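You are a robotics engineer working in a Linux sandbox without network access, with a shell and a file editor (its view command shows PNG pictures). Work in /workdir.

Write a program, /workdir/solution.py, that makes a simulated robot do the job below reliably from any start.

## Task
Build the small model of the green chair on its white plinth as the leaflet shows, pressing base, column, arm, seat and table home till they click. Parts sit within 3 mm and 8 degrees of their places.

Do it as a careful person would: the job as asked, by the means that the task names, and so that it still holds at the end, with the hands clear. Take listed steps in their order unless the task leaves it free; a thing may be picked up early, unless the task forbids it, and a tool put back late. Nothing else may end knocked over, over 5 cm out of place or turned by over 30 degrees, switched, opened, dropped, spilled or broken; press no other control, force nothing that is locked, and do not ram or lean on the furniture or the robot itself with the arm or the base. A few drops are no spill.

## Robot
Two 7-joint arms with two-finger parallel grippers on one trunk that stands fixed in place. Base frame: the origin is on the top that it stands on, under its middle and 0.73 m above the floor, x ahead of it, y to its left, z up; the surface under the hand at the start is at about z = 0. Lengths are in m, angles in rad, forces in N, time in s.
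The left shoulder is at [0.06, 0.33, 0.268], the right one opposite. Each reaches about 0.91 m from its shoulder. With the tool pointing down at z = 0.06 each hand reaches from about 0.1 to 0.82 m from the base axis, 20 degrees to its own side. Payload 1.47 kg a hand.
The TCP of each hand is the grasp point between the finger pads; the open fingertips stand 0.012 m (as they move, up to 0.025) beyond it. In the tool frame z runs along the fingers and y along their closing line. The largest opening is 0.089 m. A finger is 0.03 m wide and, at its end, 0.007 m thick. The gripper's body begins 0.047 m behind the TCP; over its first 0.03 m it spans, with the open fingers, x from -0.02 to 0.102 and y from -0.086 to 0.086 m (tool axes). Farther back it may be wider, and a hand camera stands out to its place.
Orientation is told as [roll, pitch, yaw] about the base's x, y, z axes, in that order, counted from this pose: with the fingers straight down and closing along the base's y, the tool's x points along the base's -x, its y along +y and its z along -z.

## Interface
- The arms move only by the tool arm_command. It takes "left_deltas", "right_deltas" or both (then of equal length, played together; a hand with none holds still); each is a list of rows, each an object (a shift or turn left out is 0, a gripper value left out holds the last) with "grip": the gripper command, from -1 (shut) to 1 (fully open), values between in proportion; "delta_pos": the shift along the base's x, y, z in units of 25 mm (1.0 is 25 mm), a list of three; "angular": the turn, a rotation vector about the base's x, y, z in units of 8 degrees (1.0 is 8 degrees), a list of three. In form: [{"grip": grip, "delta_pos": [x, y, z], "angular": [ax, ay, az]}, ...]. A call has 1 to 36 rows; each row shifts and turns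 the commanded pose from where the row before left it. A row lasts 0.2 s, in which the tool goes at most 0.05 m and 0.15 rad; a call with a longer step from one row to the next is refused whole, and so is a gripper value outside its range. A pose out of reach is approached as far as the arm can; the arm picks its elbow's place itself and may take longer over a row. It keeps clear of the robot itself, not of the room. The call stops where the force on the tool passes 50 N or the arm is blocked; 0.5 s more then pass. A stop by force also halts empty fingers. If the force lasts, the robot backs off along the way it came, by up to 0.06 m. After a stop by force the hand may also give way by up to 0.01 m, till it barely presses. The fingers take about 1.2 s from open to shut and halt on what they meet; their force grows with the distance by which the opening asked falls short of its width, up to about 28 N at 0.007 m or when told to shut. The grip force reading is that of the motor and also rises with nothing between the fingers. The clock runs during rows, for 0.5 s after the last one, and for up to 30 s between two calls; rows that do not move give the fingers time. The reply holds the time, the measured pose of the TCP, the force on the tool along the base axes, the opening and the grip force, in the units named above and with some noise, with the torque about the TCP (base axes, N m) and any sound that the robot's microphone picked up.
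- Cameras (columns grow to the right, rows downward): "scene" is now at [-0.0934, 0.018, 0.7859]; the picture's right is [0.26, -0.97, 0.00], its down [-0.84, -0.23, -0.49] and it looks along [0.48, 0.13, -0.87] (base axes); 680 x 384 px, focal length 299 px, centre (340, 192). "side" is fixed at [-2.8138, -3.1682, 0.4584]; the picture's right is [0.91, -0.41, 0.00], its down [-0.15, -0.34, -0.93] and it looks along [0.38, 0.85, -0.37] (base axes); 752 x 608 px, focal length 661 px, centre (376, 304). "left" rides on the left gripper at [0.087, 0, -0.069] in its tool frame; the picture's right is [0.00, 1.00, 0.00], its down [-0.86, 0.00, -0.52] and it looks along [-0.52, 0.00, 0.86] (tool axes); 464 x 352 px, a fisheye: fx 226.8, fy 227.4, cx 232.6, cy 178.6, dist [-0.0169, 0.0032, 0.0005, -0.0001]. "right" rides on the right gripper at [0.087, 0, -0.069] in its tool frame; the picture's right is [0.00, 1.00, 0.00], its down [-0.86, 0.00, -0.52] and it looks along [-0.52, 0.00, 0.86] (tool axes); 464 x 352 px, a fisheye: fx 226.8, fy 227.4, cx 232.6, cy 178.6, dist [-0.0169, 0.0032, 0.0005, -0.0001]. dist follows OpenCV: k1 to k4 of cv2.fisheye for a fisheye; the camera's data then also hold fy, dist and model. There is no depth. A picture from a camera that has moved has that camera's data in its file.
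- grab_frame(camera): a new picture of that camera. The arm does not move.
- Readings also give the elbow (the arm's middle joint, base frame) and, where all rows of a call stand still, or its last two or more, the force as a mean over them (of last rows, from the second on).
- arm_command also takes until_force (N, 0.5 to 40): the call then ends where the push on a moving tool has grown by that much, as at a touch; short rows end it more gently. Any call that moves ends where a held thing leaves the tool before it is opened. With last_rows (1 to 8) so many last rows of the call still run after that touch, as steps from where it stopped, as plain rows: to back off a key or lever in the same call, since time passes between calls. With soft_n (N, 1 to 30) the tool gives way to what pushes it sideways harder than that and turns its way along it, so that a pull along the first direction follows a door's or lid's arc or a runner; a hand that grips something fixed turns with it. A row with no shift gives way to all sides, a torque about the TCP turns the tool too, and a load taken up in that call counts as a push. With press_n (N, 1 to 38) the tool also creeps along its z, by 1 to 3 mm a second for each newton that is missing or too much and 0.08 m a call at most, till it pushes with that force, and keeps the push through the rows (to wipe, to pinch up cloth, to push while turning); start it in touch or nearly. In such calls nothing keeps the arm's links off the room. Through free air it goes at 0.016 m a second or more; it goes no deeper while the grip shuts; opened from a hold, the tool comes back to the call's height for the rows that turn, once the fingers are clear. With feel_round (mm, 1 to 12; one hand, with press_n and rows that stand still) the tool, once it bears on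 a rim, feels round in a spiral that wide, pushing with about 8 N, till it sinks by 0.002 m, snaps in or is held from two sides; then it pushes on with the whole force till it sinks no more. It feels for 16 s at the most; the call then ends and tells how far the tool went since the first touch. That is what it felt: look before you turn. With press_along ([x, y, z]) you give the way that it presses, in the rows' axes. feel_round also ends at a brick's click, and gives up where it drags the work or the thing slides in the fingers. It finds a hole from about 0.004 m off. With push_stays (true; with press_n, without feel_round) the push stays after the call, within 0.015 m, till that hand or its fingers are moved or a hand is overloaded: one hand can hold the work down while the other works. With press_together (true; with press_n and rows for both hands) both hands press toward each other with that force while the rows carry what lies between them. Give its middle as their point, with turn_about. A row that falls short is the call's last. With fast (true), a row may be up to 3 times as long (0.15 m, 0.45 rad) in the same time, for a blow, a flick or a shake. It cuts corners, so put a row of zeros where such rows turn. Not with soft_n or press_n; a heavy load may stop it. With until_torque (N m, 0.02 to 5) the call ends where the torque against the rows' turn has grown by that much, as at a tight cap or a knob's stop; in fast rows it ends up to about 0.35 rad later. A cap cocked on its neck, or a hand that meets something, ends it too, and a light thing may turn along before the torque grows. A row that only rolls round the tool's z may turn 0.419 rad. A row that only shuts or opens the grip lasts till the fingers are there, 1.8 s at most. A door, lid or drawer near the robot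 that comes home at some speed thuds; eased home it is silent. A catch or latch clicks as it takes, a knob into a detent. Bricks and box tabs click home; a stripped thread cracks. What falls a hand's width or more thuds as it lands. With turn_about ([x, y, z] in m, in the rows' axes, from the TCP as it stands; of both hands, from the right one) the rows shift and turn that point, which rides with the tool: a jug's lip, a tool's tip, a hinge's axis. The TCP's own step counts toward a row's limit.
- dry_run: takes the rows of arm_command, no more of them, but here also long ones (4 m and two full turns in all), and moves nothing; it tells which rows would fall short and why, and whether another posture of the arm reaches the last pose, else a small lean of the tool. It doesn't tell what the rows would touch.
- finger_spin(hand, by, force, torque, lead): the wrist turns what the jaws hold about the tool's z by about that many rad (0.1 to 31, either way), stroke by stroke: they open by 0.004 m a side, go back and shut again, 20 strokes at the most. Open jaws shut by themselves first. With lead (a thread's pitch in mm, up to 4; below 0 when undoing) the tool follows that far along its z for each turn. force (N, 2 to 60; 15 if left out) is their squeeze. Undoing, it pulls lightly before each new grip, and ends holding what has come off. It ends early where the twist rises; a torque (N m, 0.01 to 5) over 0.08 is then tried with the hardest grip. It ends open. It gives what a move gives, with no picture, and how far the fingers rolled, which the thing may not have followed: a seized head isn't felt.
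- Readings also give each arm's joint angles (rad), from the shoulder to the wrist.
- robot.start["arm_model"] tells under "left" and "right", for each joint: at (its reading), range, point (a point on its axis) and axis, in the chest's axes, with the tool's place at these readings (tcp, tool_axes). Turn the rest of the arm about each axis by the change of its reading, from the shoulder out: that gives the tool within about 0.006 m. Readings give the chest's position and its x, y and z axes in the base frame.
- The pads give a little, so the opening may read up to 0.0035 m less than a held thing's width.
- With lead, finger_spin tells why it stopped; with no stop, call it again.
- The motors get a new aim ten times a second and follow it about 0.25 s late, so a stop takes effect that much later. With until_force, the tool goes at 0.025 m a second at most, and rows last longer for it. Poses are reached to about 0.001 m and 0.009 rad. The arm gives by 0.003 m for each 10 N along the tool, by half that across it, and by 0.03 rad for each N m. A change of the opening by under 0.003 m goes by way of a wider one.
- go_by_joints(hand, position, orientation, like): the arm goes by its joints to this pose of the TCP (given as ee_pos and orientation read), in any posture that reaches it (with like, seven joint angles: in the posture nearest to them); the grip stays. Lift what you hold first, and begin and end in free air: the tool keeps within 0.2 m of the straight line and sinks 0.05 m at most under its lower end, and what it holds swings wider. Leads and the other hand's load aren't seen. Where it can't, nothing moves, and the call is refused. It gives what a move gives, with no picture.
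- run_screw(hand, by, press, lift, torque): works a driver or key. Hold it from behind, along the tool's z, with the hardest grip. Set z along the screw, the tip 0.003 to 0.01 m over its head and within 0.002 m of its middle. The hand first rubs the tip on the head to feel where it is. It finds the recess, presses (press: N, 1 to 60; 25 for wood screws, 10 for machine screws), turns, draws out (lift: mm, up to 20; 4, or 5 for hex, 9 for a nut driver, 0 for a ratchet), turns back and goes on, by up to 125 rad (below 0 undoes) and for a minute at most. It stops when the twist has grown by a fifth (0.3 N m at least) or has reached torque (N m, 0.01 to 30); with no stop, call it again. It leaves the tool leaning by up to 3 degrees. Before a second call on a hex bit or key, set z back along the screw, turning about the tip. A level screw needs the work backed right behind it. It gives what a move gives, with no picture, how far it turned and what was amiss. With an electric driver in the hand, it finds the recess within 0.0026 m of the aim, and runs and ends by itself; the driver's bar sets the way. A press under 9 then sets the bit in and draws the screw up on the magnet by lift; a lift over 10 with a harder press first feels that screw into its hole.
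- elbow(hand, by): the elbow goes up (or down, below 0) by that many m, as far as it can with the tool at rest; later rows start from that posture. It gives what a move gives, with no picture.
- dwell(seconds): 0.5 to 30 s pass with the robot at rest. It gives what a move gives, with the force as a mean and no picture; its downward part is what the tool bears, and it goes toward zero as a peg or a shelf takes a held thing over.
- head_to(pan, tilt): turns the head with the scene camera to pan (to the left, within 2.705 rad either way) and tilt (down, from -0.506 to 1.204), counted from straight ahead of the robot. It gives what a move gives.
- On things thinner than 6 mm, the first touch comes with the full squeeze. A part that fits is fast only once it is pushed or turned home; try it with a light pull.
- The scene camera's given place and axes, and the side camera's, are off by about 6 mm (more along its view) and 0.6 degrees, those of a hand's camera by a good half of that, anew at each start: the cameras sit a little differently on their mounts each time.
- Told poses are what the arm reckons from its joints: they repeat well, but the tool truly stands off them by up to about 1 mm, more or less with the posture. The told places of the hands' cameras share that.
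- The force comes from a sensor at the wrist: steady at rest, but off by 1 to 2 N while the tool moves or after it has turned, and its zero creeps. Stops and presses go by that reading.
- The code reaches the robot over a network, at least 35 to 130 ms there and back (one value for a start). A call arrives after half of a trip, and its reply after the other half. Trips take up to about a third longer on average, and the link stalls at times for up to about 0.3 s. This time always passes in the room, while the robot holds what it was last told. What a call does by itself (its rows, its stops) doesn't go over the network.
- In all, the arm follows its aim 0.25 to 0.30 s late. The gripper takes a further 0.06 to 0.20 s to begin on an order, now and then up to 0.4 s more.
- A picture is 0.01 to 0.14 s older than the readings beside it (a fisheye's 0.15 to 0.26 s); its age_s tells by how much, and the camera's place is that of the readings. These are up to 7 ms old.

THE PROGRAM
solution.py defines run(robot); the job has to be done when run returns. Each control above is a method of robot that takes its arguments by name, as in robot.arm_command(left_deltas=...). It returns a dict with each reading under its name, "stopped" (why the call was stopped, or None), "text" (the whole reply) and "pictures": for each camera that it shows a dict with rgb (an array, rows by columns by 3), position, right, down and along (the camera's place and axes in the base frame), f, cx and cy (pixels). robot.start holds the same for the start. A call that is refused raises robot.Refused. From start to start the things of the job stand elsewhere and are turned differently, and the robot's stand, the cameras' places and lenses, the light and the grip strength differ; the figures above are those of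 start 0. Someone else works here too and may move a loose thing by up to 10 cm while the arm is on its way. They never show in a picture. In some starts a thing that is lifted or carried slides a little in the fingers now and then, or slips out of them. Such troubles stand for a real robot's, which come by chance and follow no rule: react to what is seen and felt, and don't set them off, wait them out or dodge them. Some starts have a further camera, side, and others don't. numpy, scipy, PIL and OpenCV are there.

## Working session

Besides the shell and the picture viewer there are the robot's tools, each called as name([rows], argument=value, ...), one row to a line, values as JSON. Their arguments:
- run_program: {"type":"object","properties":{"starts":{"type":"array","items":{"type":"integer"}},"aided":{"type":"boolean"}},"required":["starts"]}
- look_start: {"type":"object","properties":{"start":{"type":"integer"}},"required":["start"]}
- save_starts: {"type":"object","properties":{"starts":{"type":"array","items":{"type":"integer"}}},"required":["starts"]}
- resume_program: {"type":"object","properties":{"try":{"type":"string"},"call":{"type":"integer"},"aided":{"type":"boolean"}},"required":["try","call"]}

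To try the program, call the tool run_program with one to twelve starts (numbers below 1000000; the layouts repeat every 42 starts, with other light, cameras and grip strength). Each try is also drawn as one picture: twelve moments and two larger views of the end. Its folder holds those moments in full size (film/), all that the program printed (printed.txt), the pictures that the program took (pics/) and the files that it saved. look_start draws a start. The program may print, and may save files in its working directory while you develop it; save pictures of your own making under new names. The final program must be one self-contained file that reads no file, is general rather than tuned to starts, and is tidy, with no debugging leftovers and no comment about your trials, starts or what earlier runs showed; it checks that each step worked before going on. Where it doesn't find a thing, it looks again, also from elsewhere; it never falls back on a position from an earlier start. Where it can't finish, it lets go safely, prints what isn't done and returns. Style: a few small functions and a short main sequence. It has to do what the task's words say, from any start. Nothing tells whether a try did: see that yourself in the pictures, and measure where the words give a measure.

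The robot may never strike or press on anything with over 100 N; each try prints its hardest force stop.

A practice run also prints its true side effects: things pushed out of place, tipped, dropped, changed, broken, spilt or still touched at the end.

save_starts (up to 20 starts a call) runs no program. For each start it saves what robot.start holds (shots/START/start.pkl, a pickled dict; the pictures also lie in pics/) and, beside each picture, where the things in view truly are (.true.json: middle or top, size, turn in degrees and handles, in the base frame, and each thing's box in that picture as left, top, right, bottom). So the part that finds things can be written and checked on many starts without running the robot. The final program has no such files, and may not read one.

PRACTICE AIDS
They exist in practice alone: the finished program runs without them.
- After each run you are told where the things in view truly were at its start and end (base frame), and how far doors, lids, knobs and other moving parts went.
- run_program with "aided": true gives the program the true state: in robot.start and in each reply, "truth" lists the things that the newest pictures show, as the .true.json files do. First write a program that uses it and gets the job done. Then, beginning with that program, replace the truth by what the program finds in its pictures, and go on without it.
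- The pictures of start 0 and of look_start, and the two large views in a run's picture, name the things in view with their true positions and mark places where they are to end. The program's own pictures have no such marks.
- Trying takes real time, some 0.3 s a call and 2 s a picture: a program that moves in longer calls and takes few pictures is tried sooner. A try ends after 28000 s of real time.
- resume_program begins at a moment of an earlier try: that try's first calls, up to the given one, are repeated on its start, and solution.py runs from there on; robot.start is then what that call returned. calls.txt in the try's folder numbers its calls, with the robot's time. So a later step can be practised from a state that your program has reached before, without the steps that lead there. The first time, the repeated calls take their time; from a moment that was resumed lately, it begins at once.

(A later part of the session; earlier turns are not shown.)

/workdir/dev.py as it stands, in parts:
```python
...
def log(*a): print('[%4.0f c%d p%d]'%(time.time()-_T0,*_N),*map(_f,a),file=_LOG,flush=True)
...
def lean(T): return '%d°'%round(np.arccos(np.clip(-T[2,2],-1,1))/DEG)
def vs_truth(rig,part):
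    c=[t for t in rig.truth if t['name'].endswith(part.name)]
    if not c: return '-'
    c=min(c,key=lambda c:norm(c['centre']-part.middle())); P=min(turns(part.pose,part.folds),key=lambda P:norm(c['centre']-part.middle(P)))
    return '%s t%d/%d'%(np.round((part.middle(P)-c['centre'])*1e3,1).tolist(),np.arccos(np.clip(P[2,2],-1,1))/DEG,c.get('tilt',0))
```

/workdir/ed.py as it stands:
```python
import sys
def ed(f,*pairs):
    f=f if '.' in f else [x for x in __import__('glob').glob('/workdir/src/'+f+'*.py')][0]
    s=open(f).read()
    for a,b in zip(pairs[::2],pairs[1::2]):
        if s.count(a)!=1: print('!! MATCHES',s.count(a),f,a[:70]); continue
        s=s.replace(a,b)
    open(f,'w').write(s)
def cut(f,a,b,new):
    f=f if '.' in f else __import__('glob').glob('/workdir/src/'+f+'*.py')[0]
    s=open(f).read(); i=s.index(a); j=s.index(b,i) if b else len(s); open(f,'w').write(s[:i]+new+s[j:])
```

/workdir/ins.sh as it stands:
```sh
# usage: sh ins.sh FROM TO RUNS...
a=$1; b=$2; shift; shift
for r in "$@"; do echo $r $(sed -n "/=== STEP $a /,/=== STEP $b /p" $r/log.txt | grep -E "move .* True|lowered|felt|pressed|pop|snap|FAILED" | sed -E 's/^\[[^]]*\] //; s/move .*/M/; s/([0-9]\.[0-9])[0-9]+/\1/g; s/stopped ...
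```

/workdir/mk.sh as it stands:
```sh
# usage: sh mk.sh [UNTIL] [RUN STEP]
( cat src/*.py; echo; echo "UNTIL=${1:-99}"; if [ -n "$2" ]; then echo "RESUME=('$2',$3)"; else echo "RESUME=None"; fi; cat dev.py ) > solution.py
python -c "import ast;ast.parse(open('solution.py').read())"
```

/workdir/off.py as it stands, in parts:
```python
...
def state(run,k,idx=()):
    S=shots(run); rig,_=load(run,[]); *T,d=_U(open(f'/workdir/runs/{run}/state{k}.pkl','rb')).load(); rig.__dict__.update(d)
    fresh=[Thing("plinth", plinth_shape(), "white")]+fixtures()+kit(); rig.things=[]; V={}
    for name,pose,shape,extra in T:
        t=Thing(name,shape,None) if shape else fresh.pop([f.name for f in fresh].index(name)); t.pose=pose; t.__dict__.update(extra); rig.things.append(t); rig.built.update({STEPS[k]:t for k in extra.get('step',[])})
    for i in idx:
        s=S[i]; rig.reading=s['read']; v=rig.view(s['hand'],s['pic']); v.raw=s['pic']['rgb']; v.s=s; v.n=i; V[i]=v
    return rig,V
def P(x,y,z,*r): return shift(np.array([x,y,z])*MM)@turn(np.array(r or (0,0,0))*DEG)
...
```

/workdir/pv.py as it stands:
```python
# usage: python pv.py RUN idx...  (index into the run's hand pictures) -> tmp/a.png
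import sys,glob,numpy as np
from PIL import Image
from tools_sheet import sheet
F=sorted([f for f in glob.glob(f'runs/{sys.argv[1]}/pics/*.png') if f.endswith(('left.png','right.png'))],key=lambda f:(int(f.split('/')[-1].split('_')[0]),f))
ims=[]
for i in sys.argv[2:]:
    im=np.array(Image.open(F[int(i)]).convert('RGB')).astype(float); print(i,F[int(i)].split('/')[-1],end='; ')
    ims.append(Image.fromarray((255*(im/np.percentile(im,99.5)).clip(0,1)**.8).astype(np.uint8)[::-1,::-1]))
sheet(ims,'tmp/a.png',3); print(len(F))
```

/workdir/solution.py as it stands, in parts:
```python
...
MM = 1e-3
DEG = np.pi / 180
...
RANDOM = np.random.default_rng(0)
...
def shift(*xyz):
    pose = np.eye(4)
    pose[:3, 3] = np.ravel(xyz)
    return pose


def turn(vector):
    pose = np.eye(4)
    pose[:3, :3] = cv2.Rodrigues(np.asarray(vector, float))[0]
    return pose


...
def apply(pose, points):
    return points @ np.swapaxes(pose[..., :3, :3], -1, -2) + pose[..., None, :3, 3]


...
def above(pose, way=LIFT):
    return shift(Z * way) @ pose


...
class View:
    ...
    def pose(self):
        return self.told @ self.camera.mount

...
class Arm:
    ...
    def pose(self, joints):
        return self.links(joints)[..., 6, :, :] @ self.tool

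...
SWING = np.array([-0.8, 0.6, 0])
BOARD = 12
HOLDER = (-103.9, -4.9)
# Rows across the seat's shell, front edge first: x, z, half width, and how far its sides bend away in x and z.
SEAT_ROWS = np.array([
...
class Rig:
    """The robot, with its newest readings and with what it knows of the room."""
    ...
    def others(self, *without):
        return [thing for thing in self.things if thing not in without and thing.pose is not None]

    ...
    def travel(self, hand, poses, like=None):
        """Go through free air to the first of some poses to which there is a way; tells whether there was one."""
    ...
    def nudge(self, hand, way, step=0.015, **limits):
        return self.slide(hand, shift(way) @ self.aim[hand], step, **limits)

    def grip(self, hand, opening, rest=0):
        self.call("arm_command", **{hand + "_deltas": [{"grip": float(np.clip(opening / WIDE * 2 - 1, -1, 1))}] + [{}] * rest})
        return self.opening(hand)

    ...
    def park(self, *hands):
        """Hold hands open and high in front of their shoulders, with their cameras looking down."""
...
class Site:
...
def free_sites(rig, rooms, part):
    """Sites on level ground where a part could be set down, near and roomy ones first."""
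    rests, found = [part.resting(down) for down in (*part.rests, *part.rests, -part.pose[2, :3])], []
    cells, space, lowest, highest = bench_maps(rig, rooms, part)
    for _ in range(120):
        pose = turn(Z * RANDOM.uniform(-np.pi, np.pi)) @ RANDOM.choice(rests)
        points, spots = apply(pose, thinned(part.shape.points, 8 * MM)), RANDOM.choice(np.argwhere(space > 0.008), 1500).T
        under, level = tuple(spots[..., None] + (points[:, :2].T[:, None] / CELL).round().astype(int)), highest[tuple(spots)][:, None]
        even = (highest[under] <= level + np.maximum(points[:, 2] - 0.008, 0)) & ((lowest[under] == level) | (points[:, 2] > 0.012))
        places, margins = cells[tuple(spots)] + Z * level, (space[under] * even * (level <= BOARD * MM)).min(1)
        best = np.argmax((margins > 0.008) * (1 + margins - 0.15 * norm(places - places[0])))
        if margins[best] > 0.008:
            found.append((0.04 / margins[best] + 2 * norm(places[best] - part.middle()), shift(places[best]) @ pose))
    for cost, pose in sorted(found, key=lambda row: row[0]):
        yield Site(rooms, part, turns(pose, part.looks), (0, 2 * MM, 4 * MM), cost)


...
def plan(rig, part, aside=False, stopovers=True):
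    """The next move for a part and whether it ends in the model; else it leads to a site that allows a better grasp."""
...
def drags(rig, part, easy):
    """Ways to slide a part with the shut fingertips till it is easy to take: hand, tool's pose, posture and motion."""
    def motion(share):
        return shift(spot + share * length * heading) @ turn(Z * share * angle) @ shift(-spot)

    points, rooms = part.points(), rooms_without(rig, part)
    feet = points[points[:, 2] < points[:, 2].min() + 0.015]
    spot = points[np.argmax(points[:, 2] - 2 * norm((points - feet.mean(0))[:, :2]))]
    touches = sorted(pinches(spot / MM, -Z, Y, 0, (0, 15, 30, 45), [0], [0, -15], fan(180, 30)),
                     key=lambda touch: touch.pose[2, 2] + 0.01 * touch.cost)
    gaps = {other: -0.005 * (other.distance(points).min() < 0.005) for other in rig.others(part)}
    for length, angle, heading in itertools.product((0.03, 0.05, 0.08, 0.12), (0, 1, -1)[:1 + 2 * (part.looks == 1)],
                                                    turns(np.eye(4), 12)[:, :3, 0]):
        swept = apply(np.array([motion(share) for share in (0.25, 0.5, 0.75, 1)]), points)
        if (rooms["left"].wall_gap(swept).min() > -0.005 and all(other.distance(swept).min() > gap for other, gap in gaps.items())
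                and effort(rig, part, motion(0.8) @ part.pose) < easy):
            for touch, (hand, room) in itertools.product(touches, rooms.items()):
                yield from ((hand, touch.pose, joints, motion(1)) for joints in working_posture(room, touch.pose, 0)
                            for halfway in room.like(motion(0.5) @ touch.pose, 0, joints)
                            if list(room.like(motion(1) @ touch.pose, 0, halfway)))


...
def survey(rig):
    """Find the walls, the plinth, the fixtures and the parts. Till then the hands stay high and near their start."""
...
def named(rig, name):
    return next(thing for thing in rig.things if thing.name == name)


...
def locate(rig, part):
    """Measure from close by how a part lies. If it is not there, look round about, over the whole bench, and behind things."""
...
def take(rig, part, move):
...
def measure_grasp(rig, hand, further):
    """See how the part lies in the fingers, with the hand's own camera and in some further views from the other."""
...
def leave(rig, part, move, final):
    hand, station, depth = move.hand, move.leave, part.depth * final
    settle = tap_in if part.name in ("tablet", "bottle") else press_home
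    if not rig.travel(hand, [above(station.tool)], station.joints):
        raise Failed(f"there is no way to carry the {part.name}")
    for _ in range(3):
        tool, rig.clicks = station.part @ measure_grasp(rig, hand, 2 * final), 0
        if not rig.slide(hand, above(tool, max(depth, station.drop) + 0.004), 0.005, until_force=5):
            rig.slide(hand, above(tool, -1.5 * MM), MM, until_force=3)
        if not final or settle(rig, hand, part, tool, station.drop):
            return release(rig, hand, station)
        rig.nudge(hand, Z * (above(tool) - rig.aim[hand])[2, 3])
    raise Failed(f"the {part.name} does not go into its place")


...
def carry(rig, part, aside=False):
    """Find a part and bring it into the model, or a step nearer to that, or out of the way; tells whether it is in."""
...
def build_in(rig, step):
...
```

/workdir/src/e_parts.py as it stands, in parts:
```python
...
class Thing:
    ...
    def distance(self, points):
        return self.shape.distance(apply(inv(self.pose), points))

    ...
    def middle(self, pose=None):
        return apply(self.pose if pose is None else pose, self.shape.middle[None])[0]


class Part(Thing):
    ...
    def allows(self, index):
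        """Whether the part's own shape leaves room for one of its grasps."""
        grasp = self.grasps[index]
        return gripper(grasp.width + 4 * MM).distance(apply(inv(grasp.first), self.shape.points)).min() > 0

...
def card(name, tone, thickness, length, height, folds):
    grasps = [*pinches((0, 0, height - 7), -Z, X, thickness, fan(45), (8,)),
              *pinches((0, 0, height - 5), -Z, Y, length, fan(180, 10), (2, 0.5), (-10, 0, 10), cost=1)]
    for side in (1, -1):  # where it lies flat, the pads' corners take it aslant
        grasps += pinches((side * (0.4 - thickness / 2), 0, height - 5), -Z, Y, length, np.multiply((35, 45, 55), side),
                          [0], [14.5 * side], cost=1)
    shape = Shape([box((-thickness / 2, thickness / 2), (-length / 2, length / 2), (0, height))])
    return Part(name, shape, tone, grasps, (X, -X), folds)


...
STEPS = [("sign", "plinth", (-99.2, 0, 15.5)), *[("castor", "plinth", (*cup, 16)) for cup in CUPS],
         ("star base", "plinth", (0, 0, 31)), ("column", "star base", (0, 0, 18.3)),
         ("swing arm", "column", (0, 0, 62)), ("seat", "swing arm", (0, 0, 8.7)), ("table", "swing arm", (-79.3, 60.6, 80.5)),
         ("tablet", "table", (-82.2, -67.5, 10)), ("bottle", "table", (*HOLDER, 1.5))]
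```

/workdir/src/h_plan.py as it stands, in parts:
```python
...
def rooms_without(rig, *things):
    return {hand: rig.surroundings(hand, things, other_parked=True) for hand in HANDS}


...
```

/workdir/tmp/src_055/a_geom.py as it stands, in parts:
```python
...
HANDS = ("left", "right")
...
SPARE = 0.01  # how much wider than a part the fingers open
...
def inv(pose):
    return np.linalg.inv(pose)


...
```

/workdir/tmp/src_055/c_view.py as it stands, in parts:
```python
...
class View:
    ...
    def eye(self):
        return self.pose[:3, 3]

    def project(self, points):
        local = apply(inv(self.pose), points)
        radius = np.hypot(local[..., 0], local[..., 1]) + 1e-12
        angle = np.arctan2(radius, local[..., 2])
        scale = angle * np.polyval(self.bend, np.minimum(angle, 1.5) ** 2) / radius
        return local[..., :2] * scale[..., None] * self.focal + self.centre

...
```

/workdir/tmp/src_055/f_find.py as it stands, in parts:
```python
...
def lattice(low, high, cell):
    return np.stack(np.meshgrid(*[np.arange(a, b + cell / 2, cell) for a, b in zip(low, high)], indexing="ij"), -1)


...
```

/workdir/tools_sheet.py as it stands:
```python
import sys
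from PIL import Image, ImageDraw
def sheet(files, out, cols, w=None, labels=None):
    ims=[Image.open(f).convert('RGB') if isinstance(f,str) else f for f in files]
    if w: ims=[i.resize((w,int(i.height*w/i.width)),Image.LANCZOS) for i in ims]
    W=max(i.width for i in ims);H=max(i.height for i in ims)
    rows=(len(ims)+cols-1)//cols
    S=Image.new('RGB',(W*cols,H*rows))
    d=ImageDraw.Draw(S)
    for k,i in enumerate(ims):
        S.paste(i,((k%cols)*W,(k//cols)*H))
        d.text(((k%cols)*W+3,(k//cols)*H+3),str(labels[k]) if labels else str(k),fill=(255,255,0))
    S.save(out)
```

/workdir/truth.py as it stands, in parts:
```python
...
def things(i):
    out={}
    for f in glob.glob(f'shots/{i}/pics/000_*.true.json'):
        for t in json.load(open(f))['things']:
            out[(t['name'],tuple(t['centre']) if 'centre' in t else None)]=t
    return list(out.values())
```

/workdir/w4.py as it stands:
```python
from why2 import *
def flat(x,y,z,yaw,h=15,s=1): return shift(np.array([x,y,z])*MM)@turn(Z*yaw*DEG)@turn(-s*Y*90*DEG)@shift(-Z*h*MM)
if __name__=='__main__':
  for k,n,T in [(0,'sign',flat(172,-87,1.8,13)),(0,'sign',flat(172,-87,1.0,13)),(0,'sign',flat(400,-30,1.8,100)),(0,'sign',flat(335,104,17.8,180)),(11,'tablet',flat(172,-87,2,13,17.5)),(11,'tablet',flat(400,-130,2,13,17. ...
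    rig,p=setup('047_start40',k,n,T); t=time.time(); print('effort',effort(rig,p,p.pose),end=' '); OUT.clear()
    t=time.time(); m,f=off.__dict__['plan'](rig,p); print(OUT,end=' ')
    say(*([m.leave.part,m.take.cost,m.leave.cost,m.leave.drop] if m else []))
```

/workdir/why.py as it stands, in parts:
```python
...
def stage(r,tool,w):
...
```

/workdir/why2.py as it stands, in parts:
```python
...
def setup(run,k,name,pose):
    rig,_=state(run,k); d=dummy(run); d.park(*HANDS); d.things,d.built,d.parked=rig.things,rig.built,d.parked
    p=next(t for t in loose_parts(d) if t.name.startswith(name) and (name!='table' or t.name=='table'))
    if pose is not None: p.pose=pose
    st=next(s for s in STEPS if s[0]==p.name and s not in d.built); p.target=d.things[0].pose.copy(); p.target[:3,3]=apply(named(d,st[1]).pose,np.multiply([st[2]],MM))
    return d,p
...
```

View /workdir/tmp/a.png

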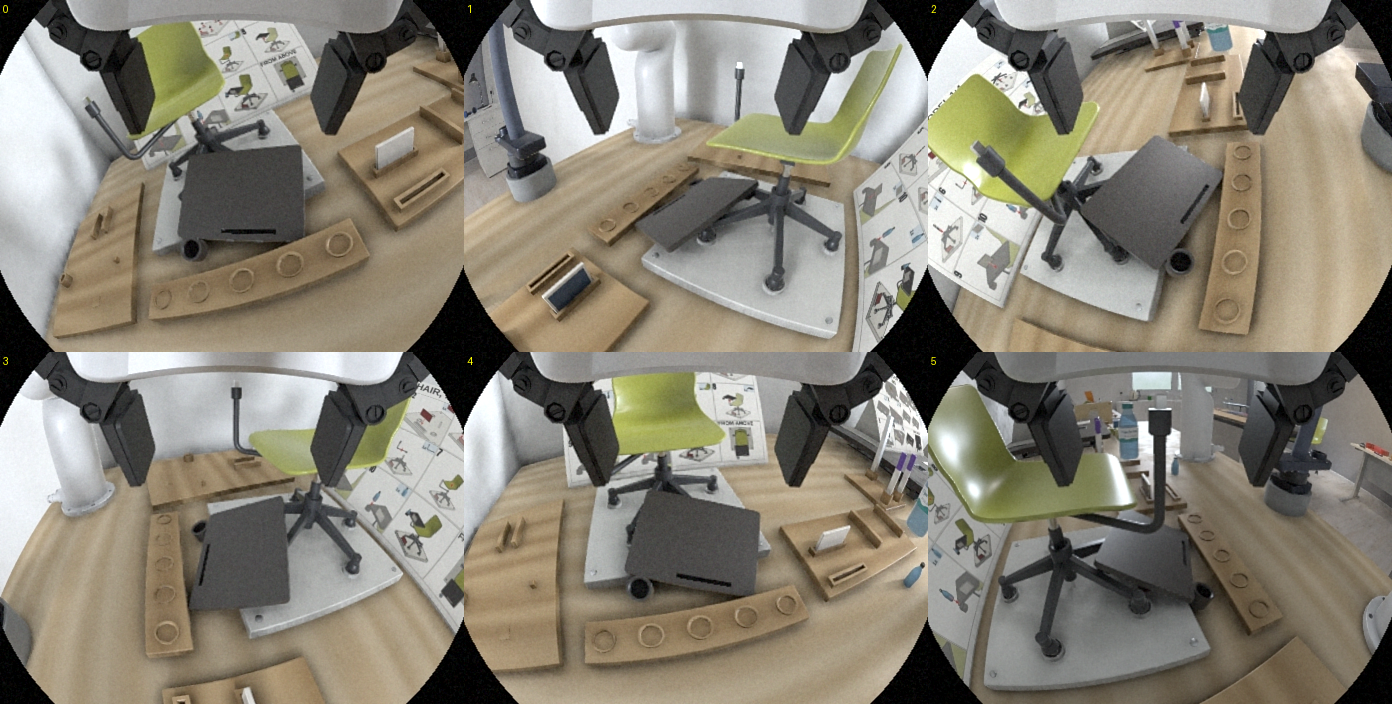

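```bash
cd /workdir && awk '{ if ($2>1645 && $2<1778) printf "%s:%s:%s ", $1,$2,substr($4,1,3) }' runs/055_start412598/calls.txt; echo; python pv.py 055_start412598 156 157 158 159 160 161;  W=330 sh ins.sh 10 11 runs/049_* runs/05[0-4]_* | grep -v '^[0-9]*_start[0-9]*$'
```

```text
820:1645.8:go_ 821:1647.6:go_ 822:1648.8:dwe 823:1648.9:gra 824:1652.0:go_ 825:1654.2:go_ 826:1655.3:dwe 827:1655.4:gra 828:1656.9:go_ 829:1659.6:go_ 830:1660.8:go_ 831:1661.9:dwe 832:1662.0:gra 833:1670.9:go_ 834:1673.0:arm 835:1676.7:go_ 836:1678.5:go_ 837:1683.2:arm 838:1687.0:arm 839:1688.3:arm 840:1690.5:go_ 841:1693.5:go_ 842:1695.6:go_ 843:1697.7:arm 844:1700.7:go_ 845:1701.8:dwe 846:1701.9:gra 847:1706.8:go_ 848:1708.0:dwe 849:1708.1:gra 850:1711.3:go_ 851:1712.4:dwe 852:1712.5:gra 853:1717.2:go_ 854:1719.3:go_ 855:1722.3:go_ 856:1723.4:dwe 857:1723.5:gra 858:1725.5:go_ 859:1730.3:go_ 860:1731.4:dwe 861:1731.5:gra 862:1733.9:go_ 863:1735.0:dwe 864:1735.2:gra 865:1741.4:go_ 866:1743.1:go_ 867:1745.2:arm 868:1747.1:go_ 869:1749.3:go_ 870:1750.9:go_ 871:1755.4:arm 872:1759.3:arm 873:1760.8:arm 874:1763.2:go_ 875:1765.5:go_ 876:1767.9:go_ 877:1770.8:arm 878:1773.8:go_ 879:1775.7:go_ 880:1776.8:dwe 881:1776.9:gra 
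156 905_right.png; 157 908_right.png; 158 911_right.png; 159 916_right.png; 160 920_right.png; 161 923_right.png; 434
049_start15 M;!table slipped out of;M;L4.9;felt 1 [-0.4 0.7 1.2];pressed 3 [-0.4 2.8 1.3];pressed 5 [-0.7 3.1 -2.7];snap;pressed 8 [-1.7 2.8 -3.6];
049_start21 M;snap;L0.5;
049_start24 M;snap;L0.5;
049_start27 L0.1;M;snap;L-0.3;
049_start30 M;snap;L1.0;
049_start31 FAILED something is in the way to the table;L1.5;M;snap;L-0.2;
050_start28 M;snap;L-0.2;
050_start32 M;snap;L-0.0;
050_start33 L0.2;M;snap;L-1.1;
050_start36 L-0.5;M;snap;L0.4;
050_start37 M;L1.5;pressed 3 [-0.1 0.2 -1.6];snap;pressed 5 [-0.6 0.2 -3.3];
053_start29 M;snap;L-0.1;
054_start38 M;snap;L0.4;
054_start41 M;snap;L0.8;
054_start49 M;L4.4;snap;felt 1 [-0.6 0.6 -0.7];
054_start50 L0.1;M;snap;L0.2;
054_start52 L-0.2;M;snap;L0.2;
054_start81 L-0.0;M;snap;L0.9;
054_start84 M;snap;L-0.3;
```

View /workdir/tmp/a.png

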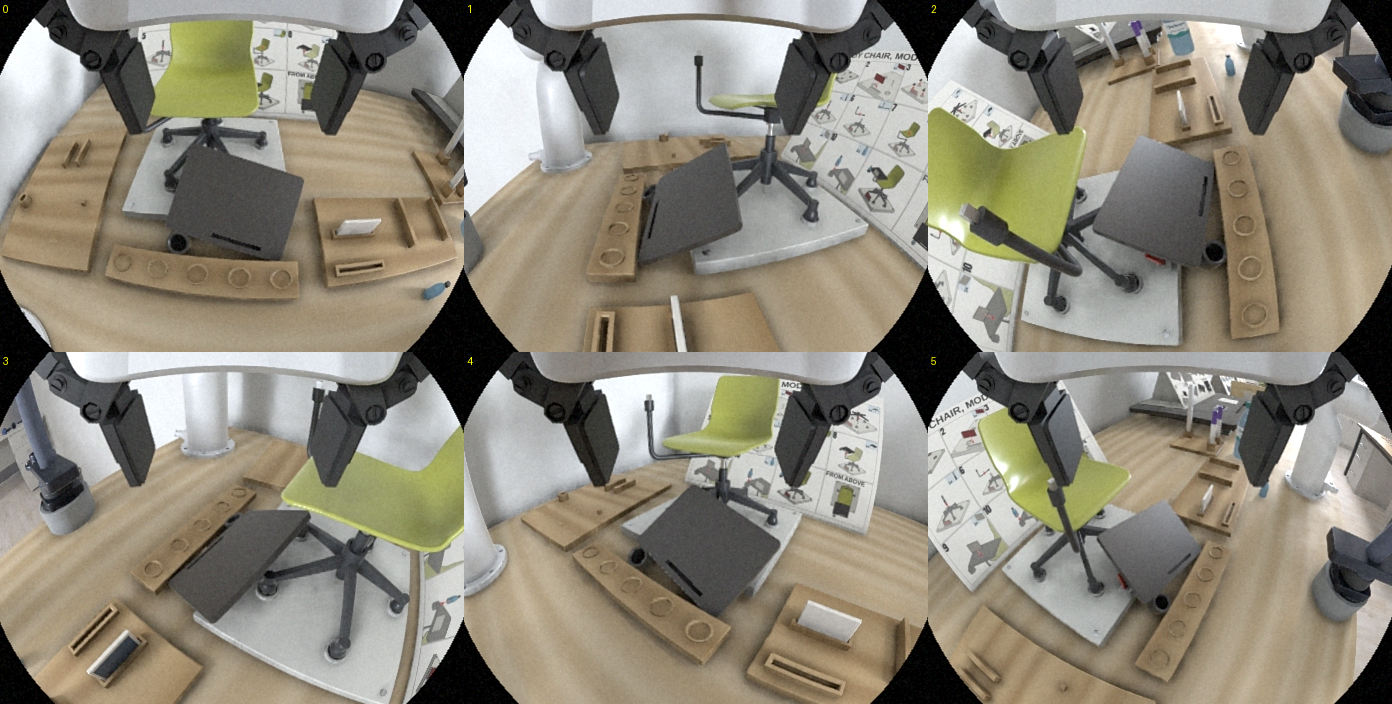

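```bash
cd /workdir && cat > w5.py <<'EOF'
from w4 import *
for run,k,n in (('047_start40',11,'tablet'),('047_start40',0,'sign'),('054_start41',11,'tablet'),('054_start41',0,'sign')):
    rig,p=setup(run,k,n,None); R=rooms_without(rig,p)
    for i,g in list(enumerate(p.grasps))[-12:]:
        tool=p.target@g.pose
        print(n,lean(tool),'%+.1f'%tool[0,2],'cam%+.1f'%tool[2,0],p.allows(i),[ '%s %.0f'%(s[1],s[2]*1e3) for h in HANDS for s in [stage(R[h],tool,g.width+SPARE/2)]],end=' | ' if i%2==0 else '\n')
EOF
OMP_NUM_THREADS=1 timeout 500 python w5.py | cut -c1-220 | head -30
```

```text
tablet 35° -0.6 cam+0.6 True ['OK 0', 'OK 0'] | tablet 35° -0.6 cam-0.6 True ['OK 0', 'OK 0']
tablet 45° -0.7 cam+0.7 True ['OK 0', 'OK 0'] | tablet 45° -0.7 cam-0.7 True ['OK 0', 'OK 0']
tablet 55° -0.8 cam+0.8 True ['OK 0', 'OK 0'] | tablet 55° -0.8 cam-0.8 True ['OK 0', 'OK 0']
tablet 35° +0.6 cam-0.6 True ['ik 0', 'arm -5'] | tablet 35° +0.6 cam+0.6 True ['ik 0', 'arm -5']
tablet 45° +0.7 cam-0.7 True ['ik 0', 'arm -32'] | tablet 45° +0.7 cam+0.7 True ['ik 0', 'arm -32']
tablet 55° +0.8 cam-0.8 True ['arm -58', 'arm -58'] | tablet 55° +0.8 cam+0.8 True ['arm -57', 'arm -58']
sign 35° -0.6 cam+0.6 True ['OK 0', 'OK 0'] | sign 35° -0.6 cam-0.6 True ['OK 0', 'OK 0']
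sign 45° -0.7 cam+0.7 True ['OK 0', 'OK 0'] | sign 45° -0.7 cam-0.7 True ['OK 0', 'OK 0']
sign 55° -0.8 cam+0.8 True ['ends 47', 'ends 47'] | sign 55° -0.8 cam-0.8 True ['bench -6', 'bench -6']
sign 35° +0.6 cam-0.6 True ['ends 35', 'OK 0'] | sign 35° +0.6 cam+0.6 True ['ends 50', 'OK 0']
sign 45° +0.7 cam-0.7 True ['OK 0', 'ends 32'] | sign 45° +0.7 cam+0.7 True ['OK 0', 'ends 34']
sign 55° +0.8 cam-0.8 True ['bench -6', 'bench -6'] | sign 55° +0.8 cam+0.8 True ['ends 23', 'arm 14']
tablet 35° -0.6 cam+0.6 True ['OK 0', 'ik 0'] | tablet 35° -0.6 cam-0.6 True ['OK 0', 'ik 0']
tablet 45° -0.7 cam+0.7 True ['OK 0', 'ik 0'] | tablet 45° -0.7 cam-0.7 True ['OK 0', 'ik 0']
tablet 55° -0.8 cam+0.8 True ['OK 0', 'ik 0'] | tablet 55° -0.8 cam-0.8 True ['OK 0', 'ik 0']
tablet 35° +0.6 cam-0.6 True ['ik 0', 'robot -65'] | tablet 35° +0.6 cam+0.6 True ['ik 0', 'robot -40']
tablet 45° +0.7 cam-0.7 True ['ik 0', 'robot -61'] | tablet 45° +0.7 cam+0.7 True ['ik 0', 'robot -62']
tablet 55° +0.8 cam-0.8 True ['ik 0', 'robot -67'] | tablet 55° +0.8 cam+0.8 True ['ik 0', 'robot -68']
sign 35° -0.6 cam+0.6 True ['OK 0', 'ik 0'] | sign 35° -0.6 cam-0.6 True ['OK 0', 'ik 0']
sign 45° -0.7 cam+0.7 True ['OK 0', 'ik 0'] | sign 45° -0.7 cam-0.7 True ['OK 0', 'ik 0']
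sign 55° -0.8 cam+0.8 True ['ends 47', 'ik 0'] | sign 55° -0.8 cam-0.8 True ['bench -6', 'bench -6']
sign 35° +0.6 cam-0.6 True ['ik 0', 'arm -42'] | sign 35° +0.6 cam+0.6 True ['ik 0', 'arm -42']
sign 45° +0.7 cam-0.7 True ['ik 0', 'arm -64'] | sign 45° +0.7 cam+0.7 True ['ik 0', 'arm -64']
sign 55° +0.8 cam-0.8 True ['bench -6', 'bench -6'] | sign 55° +0.8 cam+0.8 True ['ik 0', 'arm -76']
```

```bash
cd /workdir && cat > e.py <<'EOF'
from ed import *
ed('e','grasps, (X, -X), folds)','grasps, (-Z,), folds)')
ed('j','''    settle = tap_in if''','''    views = 2 * (final or part.name in ("sign", "tablet"))
    settle = tap_in if''','measure_grasp(rig, hand, 2 * final)','measure_grasp(rig, hand, views)')
ed('h','''    gaps = {other: -0.005 * (other.distance(points).min() < 0.005) for other in rig.others(part)}
''','''    gaps = {other: -0.005 * (other.distance(points).min() < 0.005 and not isinstance(other, Part)) for other in rig.others(part)}
''','''        swept = apply(np.array([motion(share) for share in (0.25, 0.5, 0.75, 1)]), points)
''','''        swept = apply(np.array([above(motion(share), 3 * MM) for share in (0.25, 0.5, 0.75, 1)]), points)
''')
EOF
python e.py; sed -i 's/grasps, (-Z,), folds)/grasps, folds=folds)/' src/e_parts.py; OMP_NUM_THREADS=1 timeout 500 python w4.py | cut -c1-220 | head -20
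cat > tmp/cardtest.py <<'EOF'
def _toss(rig,part,place,yaw,tilt):
    rig.park(*HANDS); locate(rig,part); part.target=rig.things[0].pose@shift(-.0992,0,.0155)
    move,_=plan(rig,part,stopovers=False); take(rig,part,move); g=rig.loads[move.hand][1]
    ok=rig.travel(move.hand,[shift(*place,.07)@turn(Z*(yaw+k)*DEG)@turn(Y*tilt*DEG)@g for k in (0,45,-45,90,180,270)])
    rig.nudge(move.hand,-Z*.05,until_force=3); rig.loads.pop(move.hand); rig.grip(move.hand,.06,5); rig.nudge(move.hand,Z*.06); log('TOSSED',ok,part.pose)
    part.pose=shift(*part.middle()[:2],0)
def _run(robot):
    rig=Rig(robot); survey(rig); y=rig.things[0].pose[1,3]
    STEPS[1]=("tablet","table rest",(2,82,12))
    for step,place,tilt in ((STEPS[0],(.57,y-.33),40),(STEPS[1],(.57,y-.33),40)):
        part=named(rig,step[0])
        try: _toss(rig,part,place,float(RANDOM.uniform(0,360)),tilt)
        except Failed as e: log('toss failed',e)
        if step[0]=='tablet':
            for k in range(4):
                try: carry(rig,part,aside=True)
                except Failed as e: log('FAILED',e)
                log('NOW',part.pose,vs_truth(rig,part))
                if part.pose[2,2]>.9: break
        build_in(rig,step)
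EOF
sh mk.sh; cat tmp/cardtest.py >> solution.py
```

```text
effort 5.64117385786726 ['sign~ 12.6r 0°/0° t89 10s'] <[588.6, -219.9, 1.8] [1.7, -90.0, 1.7]> 3.202 1.475 0
effort 5.898266321817451 ['sign~ 11.7l 0°/0° t89 7s'] <[428.6, -290.3, 1.8] [-85.6, -57.1, -85.6]> 2.448 1.398 0
effort 2.4790057408760915 ['sign~ 10.4r 0°/0° t89 8s'] <[568.5, -234.9, 1.8] [4.7, -89.9, 4.7]> 0.5695 1.196 0
effort inf ['sign~ NONE 2s'] 
effort 2.294011101865544 ['tablet 6.9r 20°/70° t0 8s'] <[246.3, 96.7, 201.1] [-0.0, 0.0, -0.1]> 2.352 2.711 0
effort 1.0018045603893246 ['tablet~ 7.0r 20°/70° t0 5s'] <[285.8, -124.8, 12.0] [0.0, 0.0, 150.9]> 0.122 3.914 0.004
```

```bash
cd /workdir && cat > e.py <<'EOF'
from ed import *
ed('e','BOARD = 12\n','BOARD = 12\nCARDS = ("sign", "tablet")\n')
ed('j','final or part.name in ("sign", "tablet"))','final or part.name in CARDS)')
ed('h','(0, 2 * MM, 4 * MM), cost)','(0,) if part.name in CARDS else (0, 2 * MM, 4 * MM), cost)')
EOF
python e.py; sh mk.sh; cat tmp/cardtest.py >> solution.py
```

```text
(no output)
```

run_program(starts=[126,156,152], aided=true)

```text
start 126: the program ran to its end; ended at 1136 s after 621 calls; force stops 0; side effects: none; picture: runs/056_start126/film.png
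truly, at the start (base frame, m): model castor middle [0.177, 0.325, 0.011], turned -102.0 degrees; model castor middle [0.279, 0.225, 0.011], turned 33.0 degrees; model castor middle [0.163, -0.056, 0.011], turned -21.0 degrees; model castor middle [0.239, 0.105, 0.024], turned 111.0 degrees; model castor middle [0.157, 0.253, 0.011], turned -165.0 degrees; model tablet middle [0.276, -0.086, 0.03], turned -90.0 degrees; model bottle middle [0.224, 0.179, 0.035], turned -9.0 degrees; model sign middle [0.228, -0.086, 0.027], turned -90.0 degrees; model star base middle [0.439, -0.164, 0.022], turned -93.0 degrees; model column middle [0.34, 0.443, 0.051], turned -91.0 degrees; model swing arm middle [0.128, 0.104, 0.043], turned -117.0 degrees; model seat middle [0.445, 0.361, 0.077], turned -91.0 degrees; model table middle [0.272, -0.216, 0.027], turned -90.0 degrees; leaflet middle [0.635, 0.104, 0.133], turned -90.0 degrees; model parts board middle [0.377, 0.372, 0.014], turned -91.0 degrees; castor strip middle [0.239, 0.104, 0.007], turned -90.0 degrees
truly, at the end (base frame, m): model castor middle [0.279, 0.225, 0.011], turned 33.0 degrees; model castor middle [0.163, -0.056, 0.011], turned -21.0 degrees; model castor middle [0.239, 0.105, 0.024], turned 111.0 degrees; model tablet middle [0.276, -0.086, 0.03], turned 90.0 degrees; model bottle middle [0.224, 0.179, 0.035], turned -9.0 degrees; model sign middle [0.31, 0.104, 0.031], turned -90.0 degrees; model star base middle [0.439, -0.164, 0.022], turned -93.0 degrees; model swing arm middle [0.128, 0.104, 0.043], turned -117.0 degrees; model seat middle [0.445, 0.361, 0.077], turned -91.0 degrees; model table middle [0.272, -0.215, 0.027], turned -90.0 degrees; model table rest middle [0.274, -0.168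, 0.014], turned -90.0 degrees; castor strip middle [0.239, 0.104, 0.007], turned -90.0 degrees; board marker middle [0.342, -0.339, 0.071], turned -90.0 degrees; small bottle middle [0.254, -0.376, 0.083], turned -90.0 degrees; board marker middle [0.342, -0.399, 0.071], turned -90.0 degrees; marker board middle [0.389, -0.371, 0.018], turned -90.0 degrees
truly, parts that move: display table bottle holder slides from 0 (shut) to 86 (open) mm: 0 at the start, 0 to 0 on the way, 0 at the end

start 156: the program ran to its end; ended at 696 s after 403 calls; force stops 0; side effects: none; picture: runs/056_start156/film.png
truly, at the start (base frame, m): model castor middle [0.195, 0.212, 0.008], turned 84.0 degrees; model castor middle [0.135, 0.256, 0.011], turned 108.0 degrees; model castor middle [0.137, 0.123, 0.011], turned 92.0 degrees; model castor middle [0.214, 0.319, 0.011], turned 90.0 degrees; model castor middle [0.2, 0.409, 0.011], turned 49.0 degrees; model tablet middle [0.276, 0.114, 0.03], turned -90.0 degrees; model bottle middle [0.358, 0.178, 0.023], turned 168.0 degrees; model sign middle [0.228, 0.114, 0.027], turned -90.0 degrees; model star base middle [0.442, 0.069, 0.022], turned -90.0 degrees; model column middle [0.324, 0.619, 0.051], turned -90.0 degrees; model swing arm middle [0.092, 0.461, 0.043], turned -89.0 degrees; model seat middle [0.447, 0.429, 0.07], turned -158.0 degrees; model table middle [0.272, -0.015, 0.027], turned -90.0 degrees; board marker middle [0.342, -0.139, 0.071], turned -90.0 degrees; lamp post middle [0.434, -0.201, 0.097], turned -90.0 degrees; model table rest middle [0.274, 0.032, 0.014], turned -90.0 degrees
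truly, at the end (base frame, m): model castor middle [0.195, 0.212, 0.008], turned 84.0 degrees; model castor middle [0.135, 0.256, 0.011], turned 108.0 degrees; model castor middle [0.137, 0.123, 0.011], turned 92.0 degrees; model castor middle [0.214, 0.319, 0.011], turned 90.0 degrees; model castor middle [0.2, 0.409, 0.011], turned 49.0 degrees; model tablet middle [0.277, 0.115, 0.03], turned -90.0 degrees; model bottle middle [0.358, 0.178, 0.023], turned 168.0 degrees; model sign middle [0.31, 0.305, 0.031], turned 90.0 degrees; model star base middle [0.442, 0.069, 0.022], turned -90.0 degrees; model swing arm middle [0.092, 0.461, 0.043], turned -89.0 degrees; model seat middle [0.272, 0.54, 0.07], turned -123.0 degrees; model table middle [0.272, -0.015, 0.027], turned -90.0 degrees; model table rest middle [0.275, 0.032, 0.014], turned -90.0 degrees; castor strip middle [0.247, 0.3, 0.007], turned -92.0 degrees; board marker middle [0.342, -0.139, 0.071], turned -90.0 degrees; small bottle middle [0.254, -0.176, 0.083], turned -90.0 degrees
truly, parts that move: display table bottle holder slides from 0 (shut) to 86 (open) mm: 0 at the start, 0 to 0 on the way, 0 at the end

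start 152: the program ran to its end; ended at 1059 s after 575 calls; force stops 0; side effects: none; picture: runs/056_start152/film.png
truly, at the start (base frame, m): model castor middle [0.226, 0.132, 0.023], turned 43.0 degrees; model castor middle [0.176, 0.05, 0.008], turned -96.0 degrees; model castor middle [0.136, 0.059, 0.011], turned 126.0 degrees; model castor middle [0.15, -0.136, 0.011], turned -149.0 degrees; model castor middle [0.144, 0.128, 0.011], turned -19.0 degrees; model tablet middle [0.276, -0.086, 0.03], turned -90.0 degrees; model bottle middle [0.356, -0.019, 0.023], turned -93.0 degrees; model sign middle [0.228, -0.086, 0.027], turned -90.0 degrees; model star base middle [0.431, -0.131, 0.022], turned -90.0 degrees; model column middle [0.324, 0.419, 0.051], turned -90.0 degrees; model swing arm middle [0.244, 0.272, 0.055], turned 159.0 degrees; model seat middle [0.408, 0.239, 0.065], turned 91.0 degrees; model table middle [0.272, -0.216, 0.027], turned -90.0 degrees; model parts board middle [0.361, 0.349, 0.014], turned -90.0 degrees; model table rest middle [0.274, -0.169, 0.014], turned -90.0 degrees; board marker middle [0.342, -0.339, 0.071], turned -90.0 degrees
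truly, at the end (base frame, m): model castor middle [0.226, 0.132, 0.023], turned 43.0 degrees; model castor middle [0.176, 0.05, 0.008], turned -96.0 degrees; model castor middle [0.136, 0.059, 0.011], turned 126.0 degrees; model castor middle [0.15, -0.136, 0.011], turned -149.0 degrees; model castor middle [0.144, 0.128, 0.011], turned -19.0 degrees; model tablet middle [0.276, -0.086, 0.03], turned 90.0 degrees; model bottle middle [0.356, -0.019, 0.023], turned -93.0 degrees; model sign middle [0.31, 0.103, 0.031], turned -90.0 degrees; model star base middle [0.431, -0.131, 0.022], turned -90.0 degrees; model swing arm middle [0.244, 0.272, 0.055], turned 159.0 degrees; model seat middle [0.571, 0.384, 0.058], turned 93.0 degrees; model table middle [0.272, -0.215, 0.027], turned -90.0 degrees; model table rest middle [0.274, -0.168, 0.014], turned -90.0 degrees; castor strip middle [0.238, 0.097, 0.007], turned -97.0 degrees; board marker middle [0.342, -0.339, 0.071], turned -90.0 degrees; leaflet middle [0.635, 0.104, 0.133], turned -90.0 degrees
truly, parts that move: display table bottle holder slides from 0 (shut) to 86 (open) mm: 0 at the start, 0 to 0 on the way, 0 at the end
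Trying again, as the tablet does not stay in its place.
```

```bash
cd /workdir; for r in 126 152 156; do echo "--- $r"; sed -n '/TOSSED/,$p' runs/056_start$r/log.txt | grep -E "TOSSED|NOW|move |FAILED|width|vs truth|lowered|sits|felt" | sed -E 's/, / /g; s/^\[ *([0-9]+) c([0-9]+) p([0-9]+)\]/p\3/; s/([0-9]\.[0-9][0-9][0-9])[0-9]+/\1/g; s/(lowered|felt [0-9]+) (\[[^]]*\]).*/\1 \2/; s/stopped.*//' | cut -c1-170 | head -48; done
```

```text
--- 126
p32 TOSSED True <[569.7 -225.6 20.2] [-41.0 24.6 112.6]>
p35 move sign False 5.078 right take 0.351 29° leave 2.037 60° 0 <[22.3 0.0 26.3] [-0.0 -120.0 -0.0]> <[549.8 -260.0 0.0] [0.0 0.0 111.6]>
p36 width 0.059 0.06
p37    vs truth [-0.2 0.7 2.1] t0/1
p37 lowered [0.839 -0.761 1.62]
p40 move sign True -0.134 right take 0.040 1° leave -0.174 0° -0.002 <[0.0 0.0 39.5] [127.3 127.3 0.0]> <[309.4 104.0 15.5] [-0.0 -0.0 180.0]>
p41 width 0.004 0.003
p44    vs truth [0.4 -0.4 0.1] t0/1
p44 lowered [0.204 0.93 8.112]
p44 felt 2 [0.104 -0.17 0.612]
p46 sits? sign [-0.276 -0.236 -0.481] 0.329
p50 width 0.052 0.053
p50 TOSSED True <[569.7 -226.5 19.9] [-55.9 8.9 153.2]>
p53 move tablet False 5.773 right take 0.048 1° leave 0.672 0° 0 <[-19.4 0.0 30.0] [0.0 90.0 0.0]> <[569.6 -220.1 2.0] [33.7 85.3 -33.7]>
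p54 width 0.052 0.053
p57    vs truth [-0.2 0.6 0.9] t91/90
p57 lowered [0.628 -0.681 1.317]
p60 NOW <[595.6 -245.6 2.5] [-102.7 40.2 101.4]> [-0.1 -0.7 0.3] t90/90
p63 move tablet False 5.699 right take 0.050 1° leave 0.601 0° 0 <[-19.4 0.0 30.0] [127.3 -0.0 127.3]> <[569.5 -247.8 2.0] [-34.5 85.1 34.5]>
p64 width 0.052 0.053
p67    vs truth [0.4 -0.1 0.1] t90/90
p67 lowered [0.05 -0.808 0.647]
p70 NOW <[569.5 -248.1 3.7] [-36.0 87.1 33.8]> [-0.0 0.2 0.9] t92/90
p73 move tablet False 5.648 right take 0.015 2° leave 0.609 0° 0 <[-19.4 0.0 30.0] [127.3 -0.0 127.3]> <[578.4 -239.1 2.0] [-19.7 88.4 19.7]>
p74 width 0.052 0.053
p77    vs truth [0.6 -0.5 0.4] t88/89
p77 lowered [0.212 0.394 0.395]
p80 NOW <[578.0 -238.7 3.4] [-20.4 90.4 19.2]> [-0.1 -0.3 0.8] t92/90
p83 move tablet False 5.678 right take 0.007 0° leave 0.624 0° 0 <[-19.4 0.0 30.0] [127.3 -0.0 127.3]> <[576.3 -258.1 2.0] [-43.9 82.0 43.9]>
p84 width 0.052 0.053
p87    vs truth [0.8 0.3 0.6] t88/90
p87 lowered [-0.258 0.696 1.085]
p90 NOW <[575.9 -257.3 2.0] [-43.8 81.8 44.1]> [-0.4 0.3 0.1] t89/90
p93 move tablet False 9.964 right take 0.020 0° leave 0.725 0° 0 <[-19.4 0.0 30.0] [127.3 -0.0 127.3]> <[562.3 -271.0 2.0] [-90.5 52.6 90.5]>
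p94 width 0.052 0.053
p96    vs truth [-0.5 1.8 1.0] t88/90
p96 lowered [0.309 0.001 2.415]
p99 move tablet False 9.757 right take 0.101 0° leave 0.676 0° 0 <[-19.4 0.0 30.0] [0.0 90.0 0.0]> <[594.4 -263.8 2.0] [-102.1 40.3 102.1]>
p100 width 0.052 0.053
p103    vs truth [0.6 -0.6 0.8] t90/90
p103 lowered [0.805 0.265 0.949]
p106 move tablet True 4.833 right take 1.36 54° leave 1.229 35° -0.002 <[-22.6 0.0 39.2] [0.0 145.0 0.0]> <[276.9 -85.6 12.0] [0.0 -0.0 -0.0]>
p107 width 0.052 0.053
p110    vs truth [0.0 -0.3 0.1] t1/179
p110 lowered [-0.217 0.608 7.459]
p110 felt 1 [-0.517 0.408 7.159]
p110 felt 2 [0.183 -0.492 7.859]
p110 felt 3 [0.383 0.008 7.759]
--- 152
p32 TOSSED True <[570.0 -225.6 20.2] [-50.7 14.8 139.7]>
p35 move seat False 13.4 left take 0.402 22° leave 6.793 36° 0 <[80.2 -5.3 126.9] [120.9 -125.9 -35.5]> <[480.6 -278.6 2.1] [23.5 2.2 -167.8]>
p36 width 0.012 0.012
p37    vs truth [1.4 2.2 1.9] t15/16
p37 lowered [-0.916 0.058 8.713]
p46 move seat False 14.76 right take 0.101 16° leave 5.872 36° 0 <[80.2 5.3 126.9] [113.3 -108.7 -2.7]> <[589.1 384.9 2.1] [24.6 0.5 -175.9]>
p47 width 0.017 0.019
p48    vs truth [-2.7 1.2 2.8] t15/15
p48 lowered [-0.093 0.438 0.657]
p54 move sign True 4.473 right take 2.017 54° leave 0.212 35° -0.002 <[22.2 0.0 33.5] [171.7 -0.0 -54.1]> <[308.7 103.8 15.5] [-0.0 0.0 -0.0]>
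p55 width 0.060 0.06
p58    vs truth [3.1 0.0 0.4] t0/1
p58 lowered [0.033 -0.118 8.891]
p58 felt 2 [3.833 0.082 0.791]
p60 sits? sign [0.826 -0.368 -0.636] 0.783
p67 width 0.052 0.053
p67 TOSSED True <[570.4 -226.2 20.4] [-58.9 3.9 161.9]>
p70 move tablet False 5.86 right take 0.108 0° leave 0.637 0° 0 <[-19.4 0.0 30.0] [127.3 -0.0 127.3]> <[532.9 -228.6 2.0] [-1.6 90.0 1.6]>
p71 width 0.052 0.053
p74    vs truth [3.1 -0.3 1.7] t91/90
p74 lowered [-0.334 0.255 2.202]
p77 NOW <[564.4 -227.1 2.0] [124.9 2.1 -127.6]> [-0.1 0.3 0.4] t88/90
p80 move tablet False 5.152 left take 0.301 30° leave 1.95 60° 0 <[-23.1 0.0 31.8] [155.9 -0.0 90.0]> <[542.1 -236.1 0.0] [0.0 0.0 -4.9]>
p81 width 0.052 0.053
p84    vs truth [1.5 2.6 3.1] t0/177
p84 lowered [0.098 -0.15 3.913]
p87 NOW <[540.6 -239.1 0.2] [-0.3 0.2 -5.6]> -
p90 move tablet True -0.035 right take 0.079 15° leave -0.114 15° -0.002 <[0.0 4.3 43.9] [119.3 -119.3 15.7]> <[276.4 -86.2 12.0] [-0.0 0.0 -0.0]>
p91 width 0.003 0.004
p94    vs truth [0.4 -1.8 1.1] t1/180
p94 lowered [0.275 0.06 8.897]
p94 felt 1 [-0.325 0.86 8.997]
p94 felt 2 [0.175 -1.64 1.597]
p96 sits? tablet [2.287 -1.499 2.74] 0.447
p100 sits? tablet [2.758 -1.67 3.256] 0.460
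p100 FAILED the tablet does not stay in its place 
p106 move tablet True -0.199 left take 0.054 1° leave -0.253 0° -0.002 <[0.0 0.0 44.5] [127.3 -127.3 0.0]> <[276.4 -86.2 12.0] [-0.0 0.0 -0.0]>
p107 width 0.003 0.004
p110    vs truth [1.2 1.2 -0.6] t0/179
p110 lowered [0.76 0.376 6.589]
p110 felt 1 [-0.54 0.276 7.789]
p110 felt 2 [-0.24 -0.324 7.689]
p110 felt 3 [0.86 0.376 6.689]
p110 felt 4 [-1.34 -0.224 7.689]
p110 felt 5 [0.86 -0.924 7.589]
p110 felt 6 [0.86 1.376 6.489]
p110 felt 7 [-1.84 -1.324 7.589]
p110 felt 8 [1.76 0.876 6.789]
--- 156
p32 TOSSED True <[570.3 -28.2 19.8] [-61.1 0.4 168.8]>
p35 move seat False 4.64 left take 0.176 23° leave 2.673 34° 0 <[76.8 0.0 116.1] [-117.7 -117.7 18.3]> <[256.0 551.1 14.1] [4.6 15.5 -32.9]>
p36 width 0.005 0.005
p37    vs truth [1.0 -1.4 0.9] t14/16
p37 lowered [-0.102 -0.133 -0.959]
p43 move sign True -0.192 right take 0.001 1° leave -0.193 0° -0.002 <[0.0 0.0 39.5] [127.3 127.3 0.0]> <[310.1 302.3 15.5] [-0.0 -0.0 -0.2]>
p44 width 0.003 0.003
p47    vs truth [1.2 -2.7 1.1] t0/0
p47 lowered [0.377 0.517 2.109]
p49 sits? sign [-1.144 2.786 -0.502] 0.382
p53 sits? sign [-0.279 2.383 -0.68] 0.588
p57 width 0.052 0.053
p68 move tablet False 6.999 right take 1.962 30° leave 1.792 55° 0 <[-24.3 0.0 30.4] [159.7 -0.0 83.1]> <[594.2 -65.9 0.0] [0.0 0.0 -43.0]>
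p69 width 0.052 0.053
p70    vs truth [-0.2 0.7 1.5] t4/6
p70 lowered [0.985 -0.21 1.369]
p76 NOW <[596.3 -66.6 0.2] [-0.1 -1.0 -43.0]> [1.0 0.5 -0.3] t0/0
p82 move tablet True -0.274 right take 0.000 1° leave -0.275 0° -0.002 <[0.0 0.0 44.5] [127.3 127.3 0.0]> <[277.6 114.2 12.0] [-0.0 -0.0 -0.2]>
p83 width 0.003 0.004
p86    vs truth [0.9 -1.1 0.1] t2/0
p86 lowered [0.117 -0.83 6.127]
p86 felt 1 [-0.183 0.77 7.527]
p86 felt 2 [-0.283 -1.03 0.727]
p88 sits? tablet [-0.504 2.003 -0.629] 0.711
```

```bash
cd /workdir && cat > rect.py <<'EOF'
from off import *
ims=[]
def face(v,T,s):
    g=lattice((0,-.03,-.003),(0,.03,.038),.000125)[0].transpose(1,0,2)[::-1]*[1,s,1]+[.002*s,0,0]
    im=cv2.remap(v.raw,v.project(apply(T,g)).astype(np.float32),None,cv2.INTER_CUBIC).astype(float)
    return Image.fromarray((255*(im/np.percentile(im,99.5)).clip(0,1)**.6).astype(np.uint8))
rig,V=state('056_start126',0,range(46,110))
for T,idx in ((P(595.6,-245.6,2.5,-102.7,40.2,101.4),(57,58,59)),(P(569.5,-248.1,3.7,-36.0,87.1,33.8),(67,68,73)),(P(276.9,-85.6,12),(46,47,48))):
    for i in idx: ims.append(face(V[i],T,np.sign(apply(inv(T),V[i].eye[None])[0,0])))
sheet(ims,'tmp/a.png',3)
EOF
OMP_NUM_THREADS=1 timeout 200 python rect.py
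```

```text
(no output)
```

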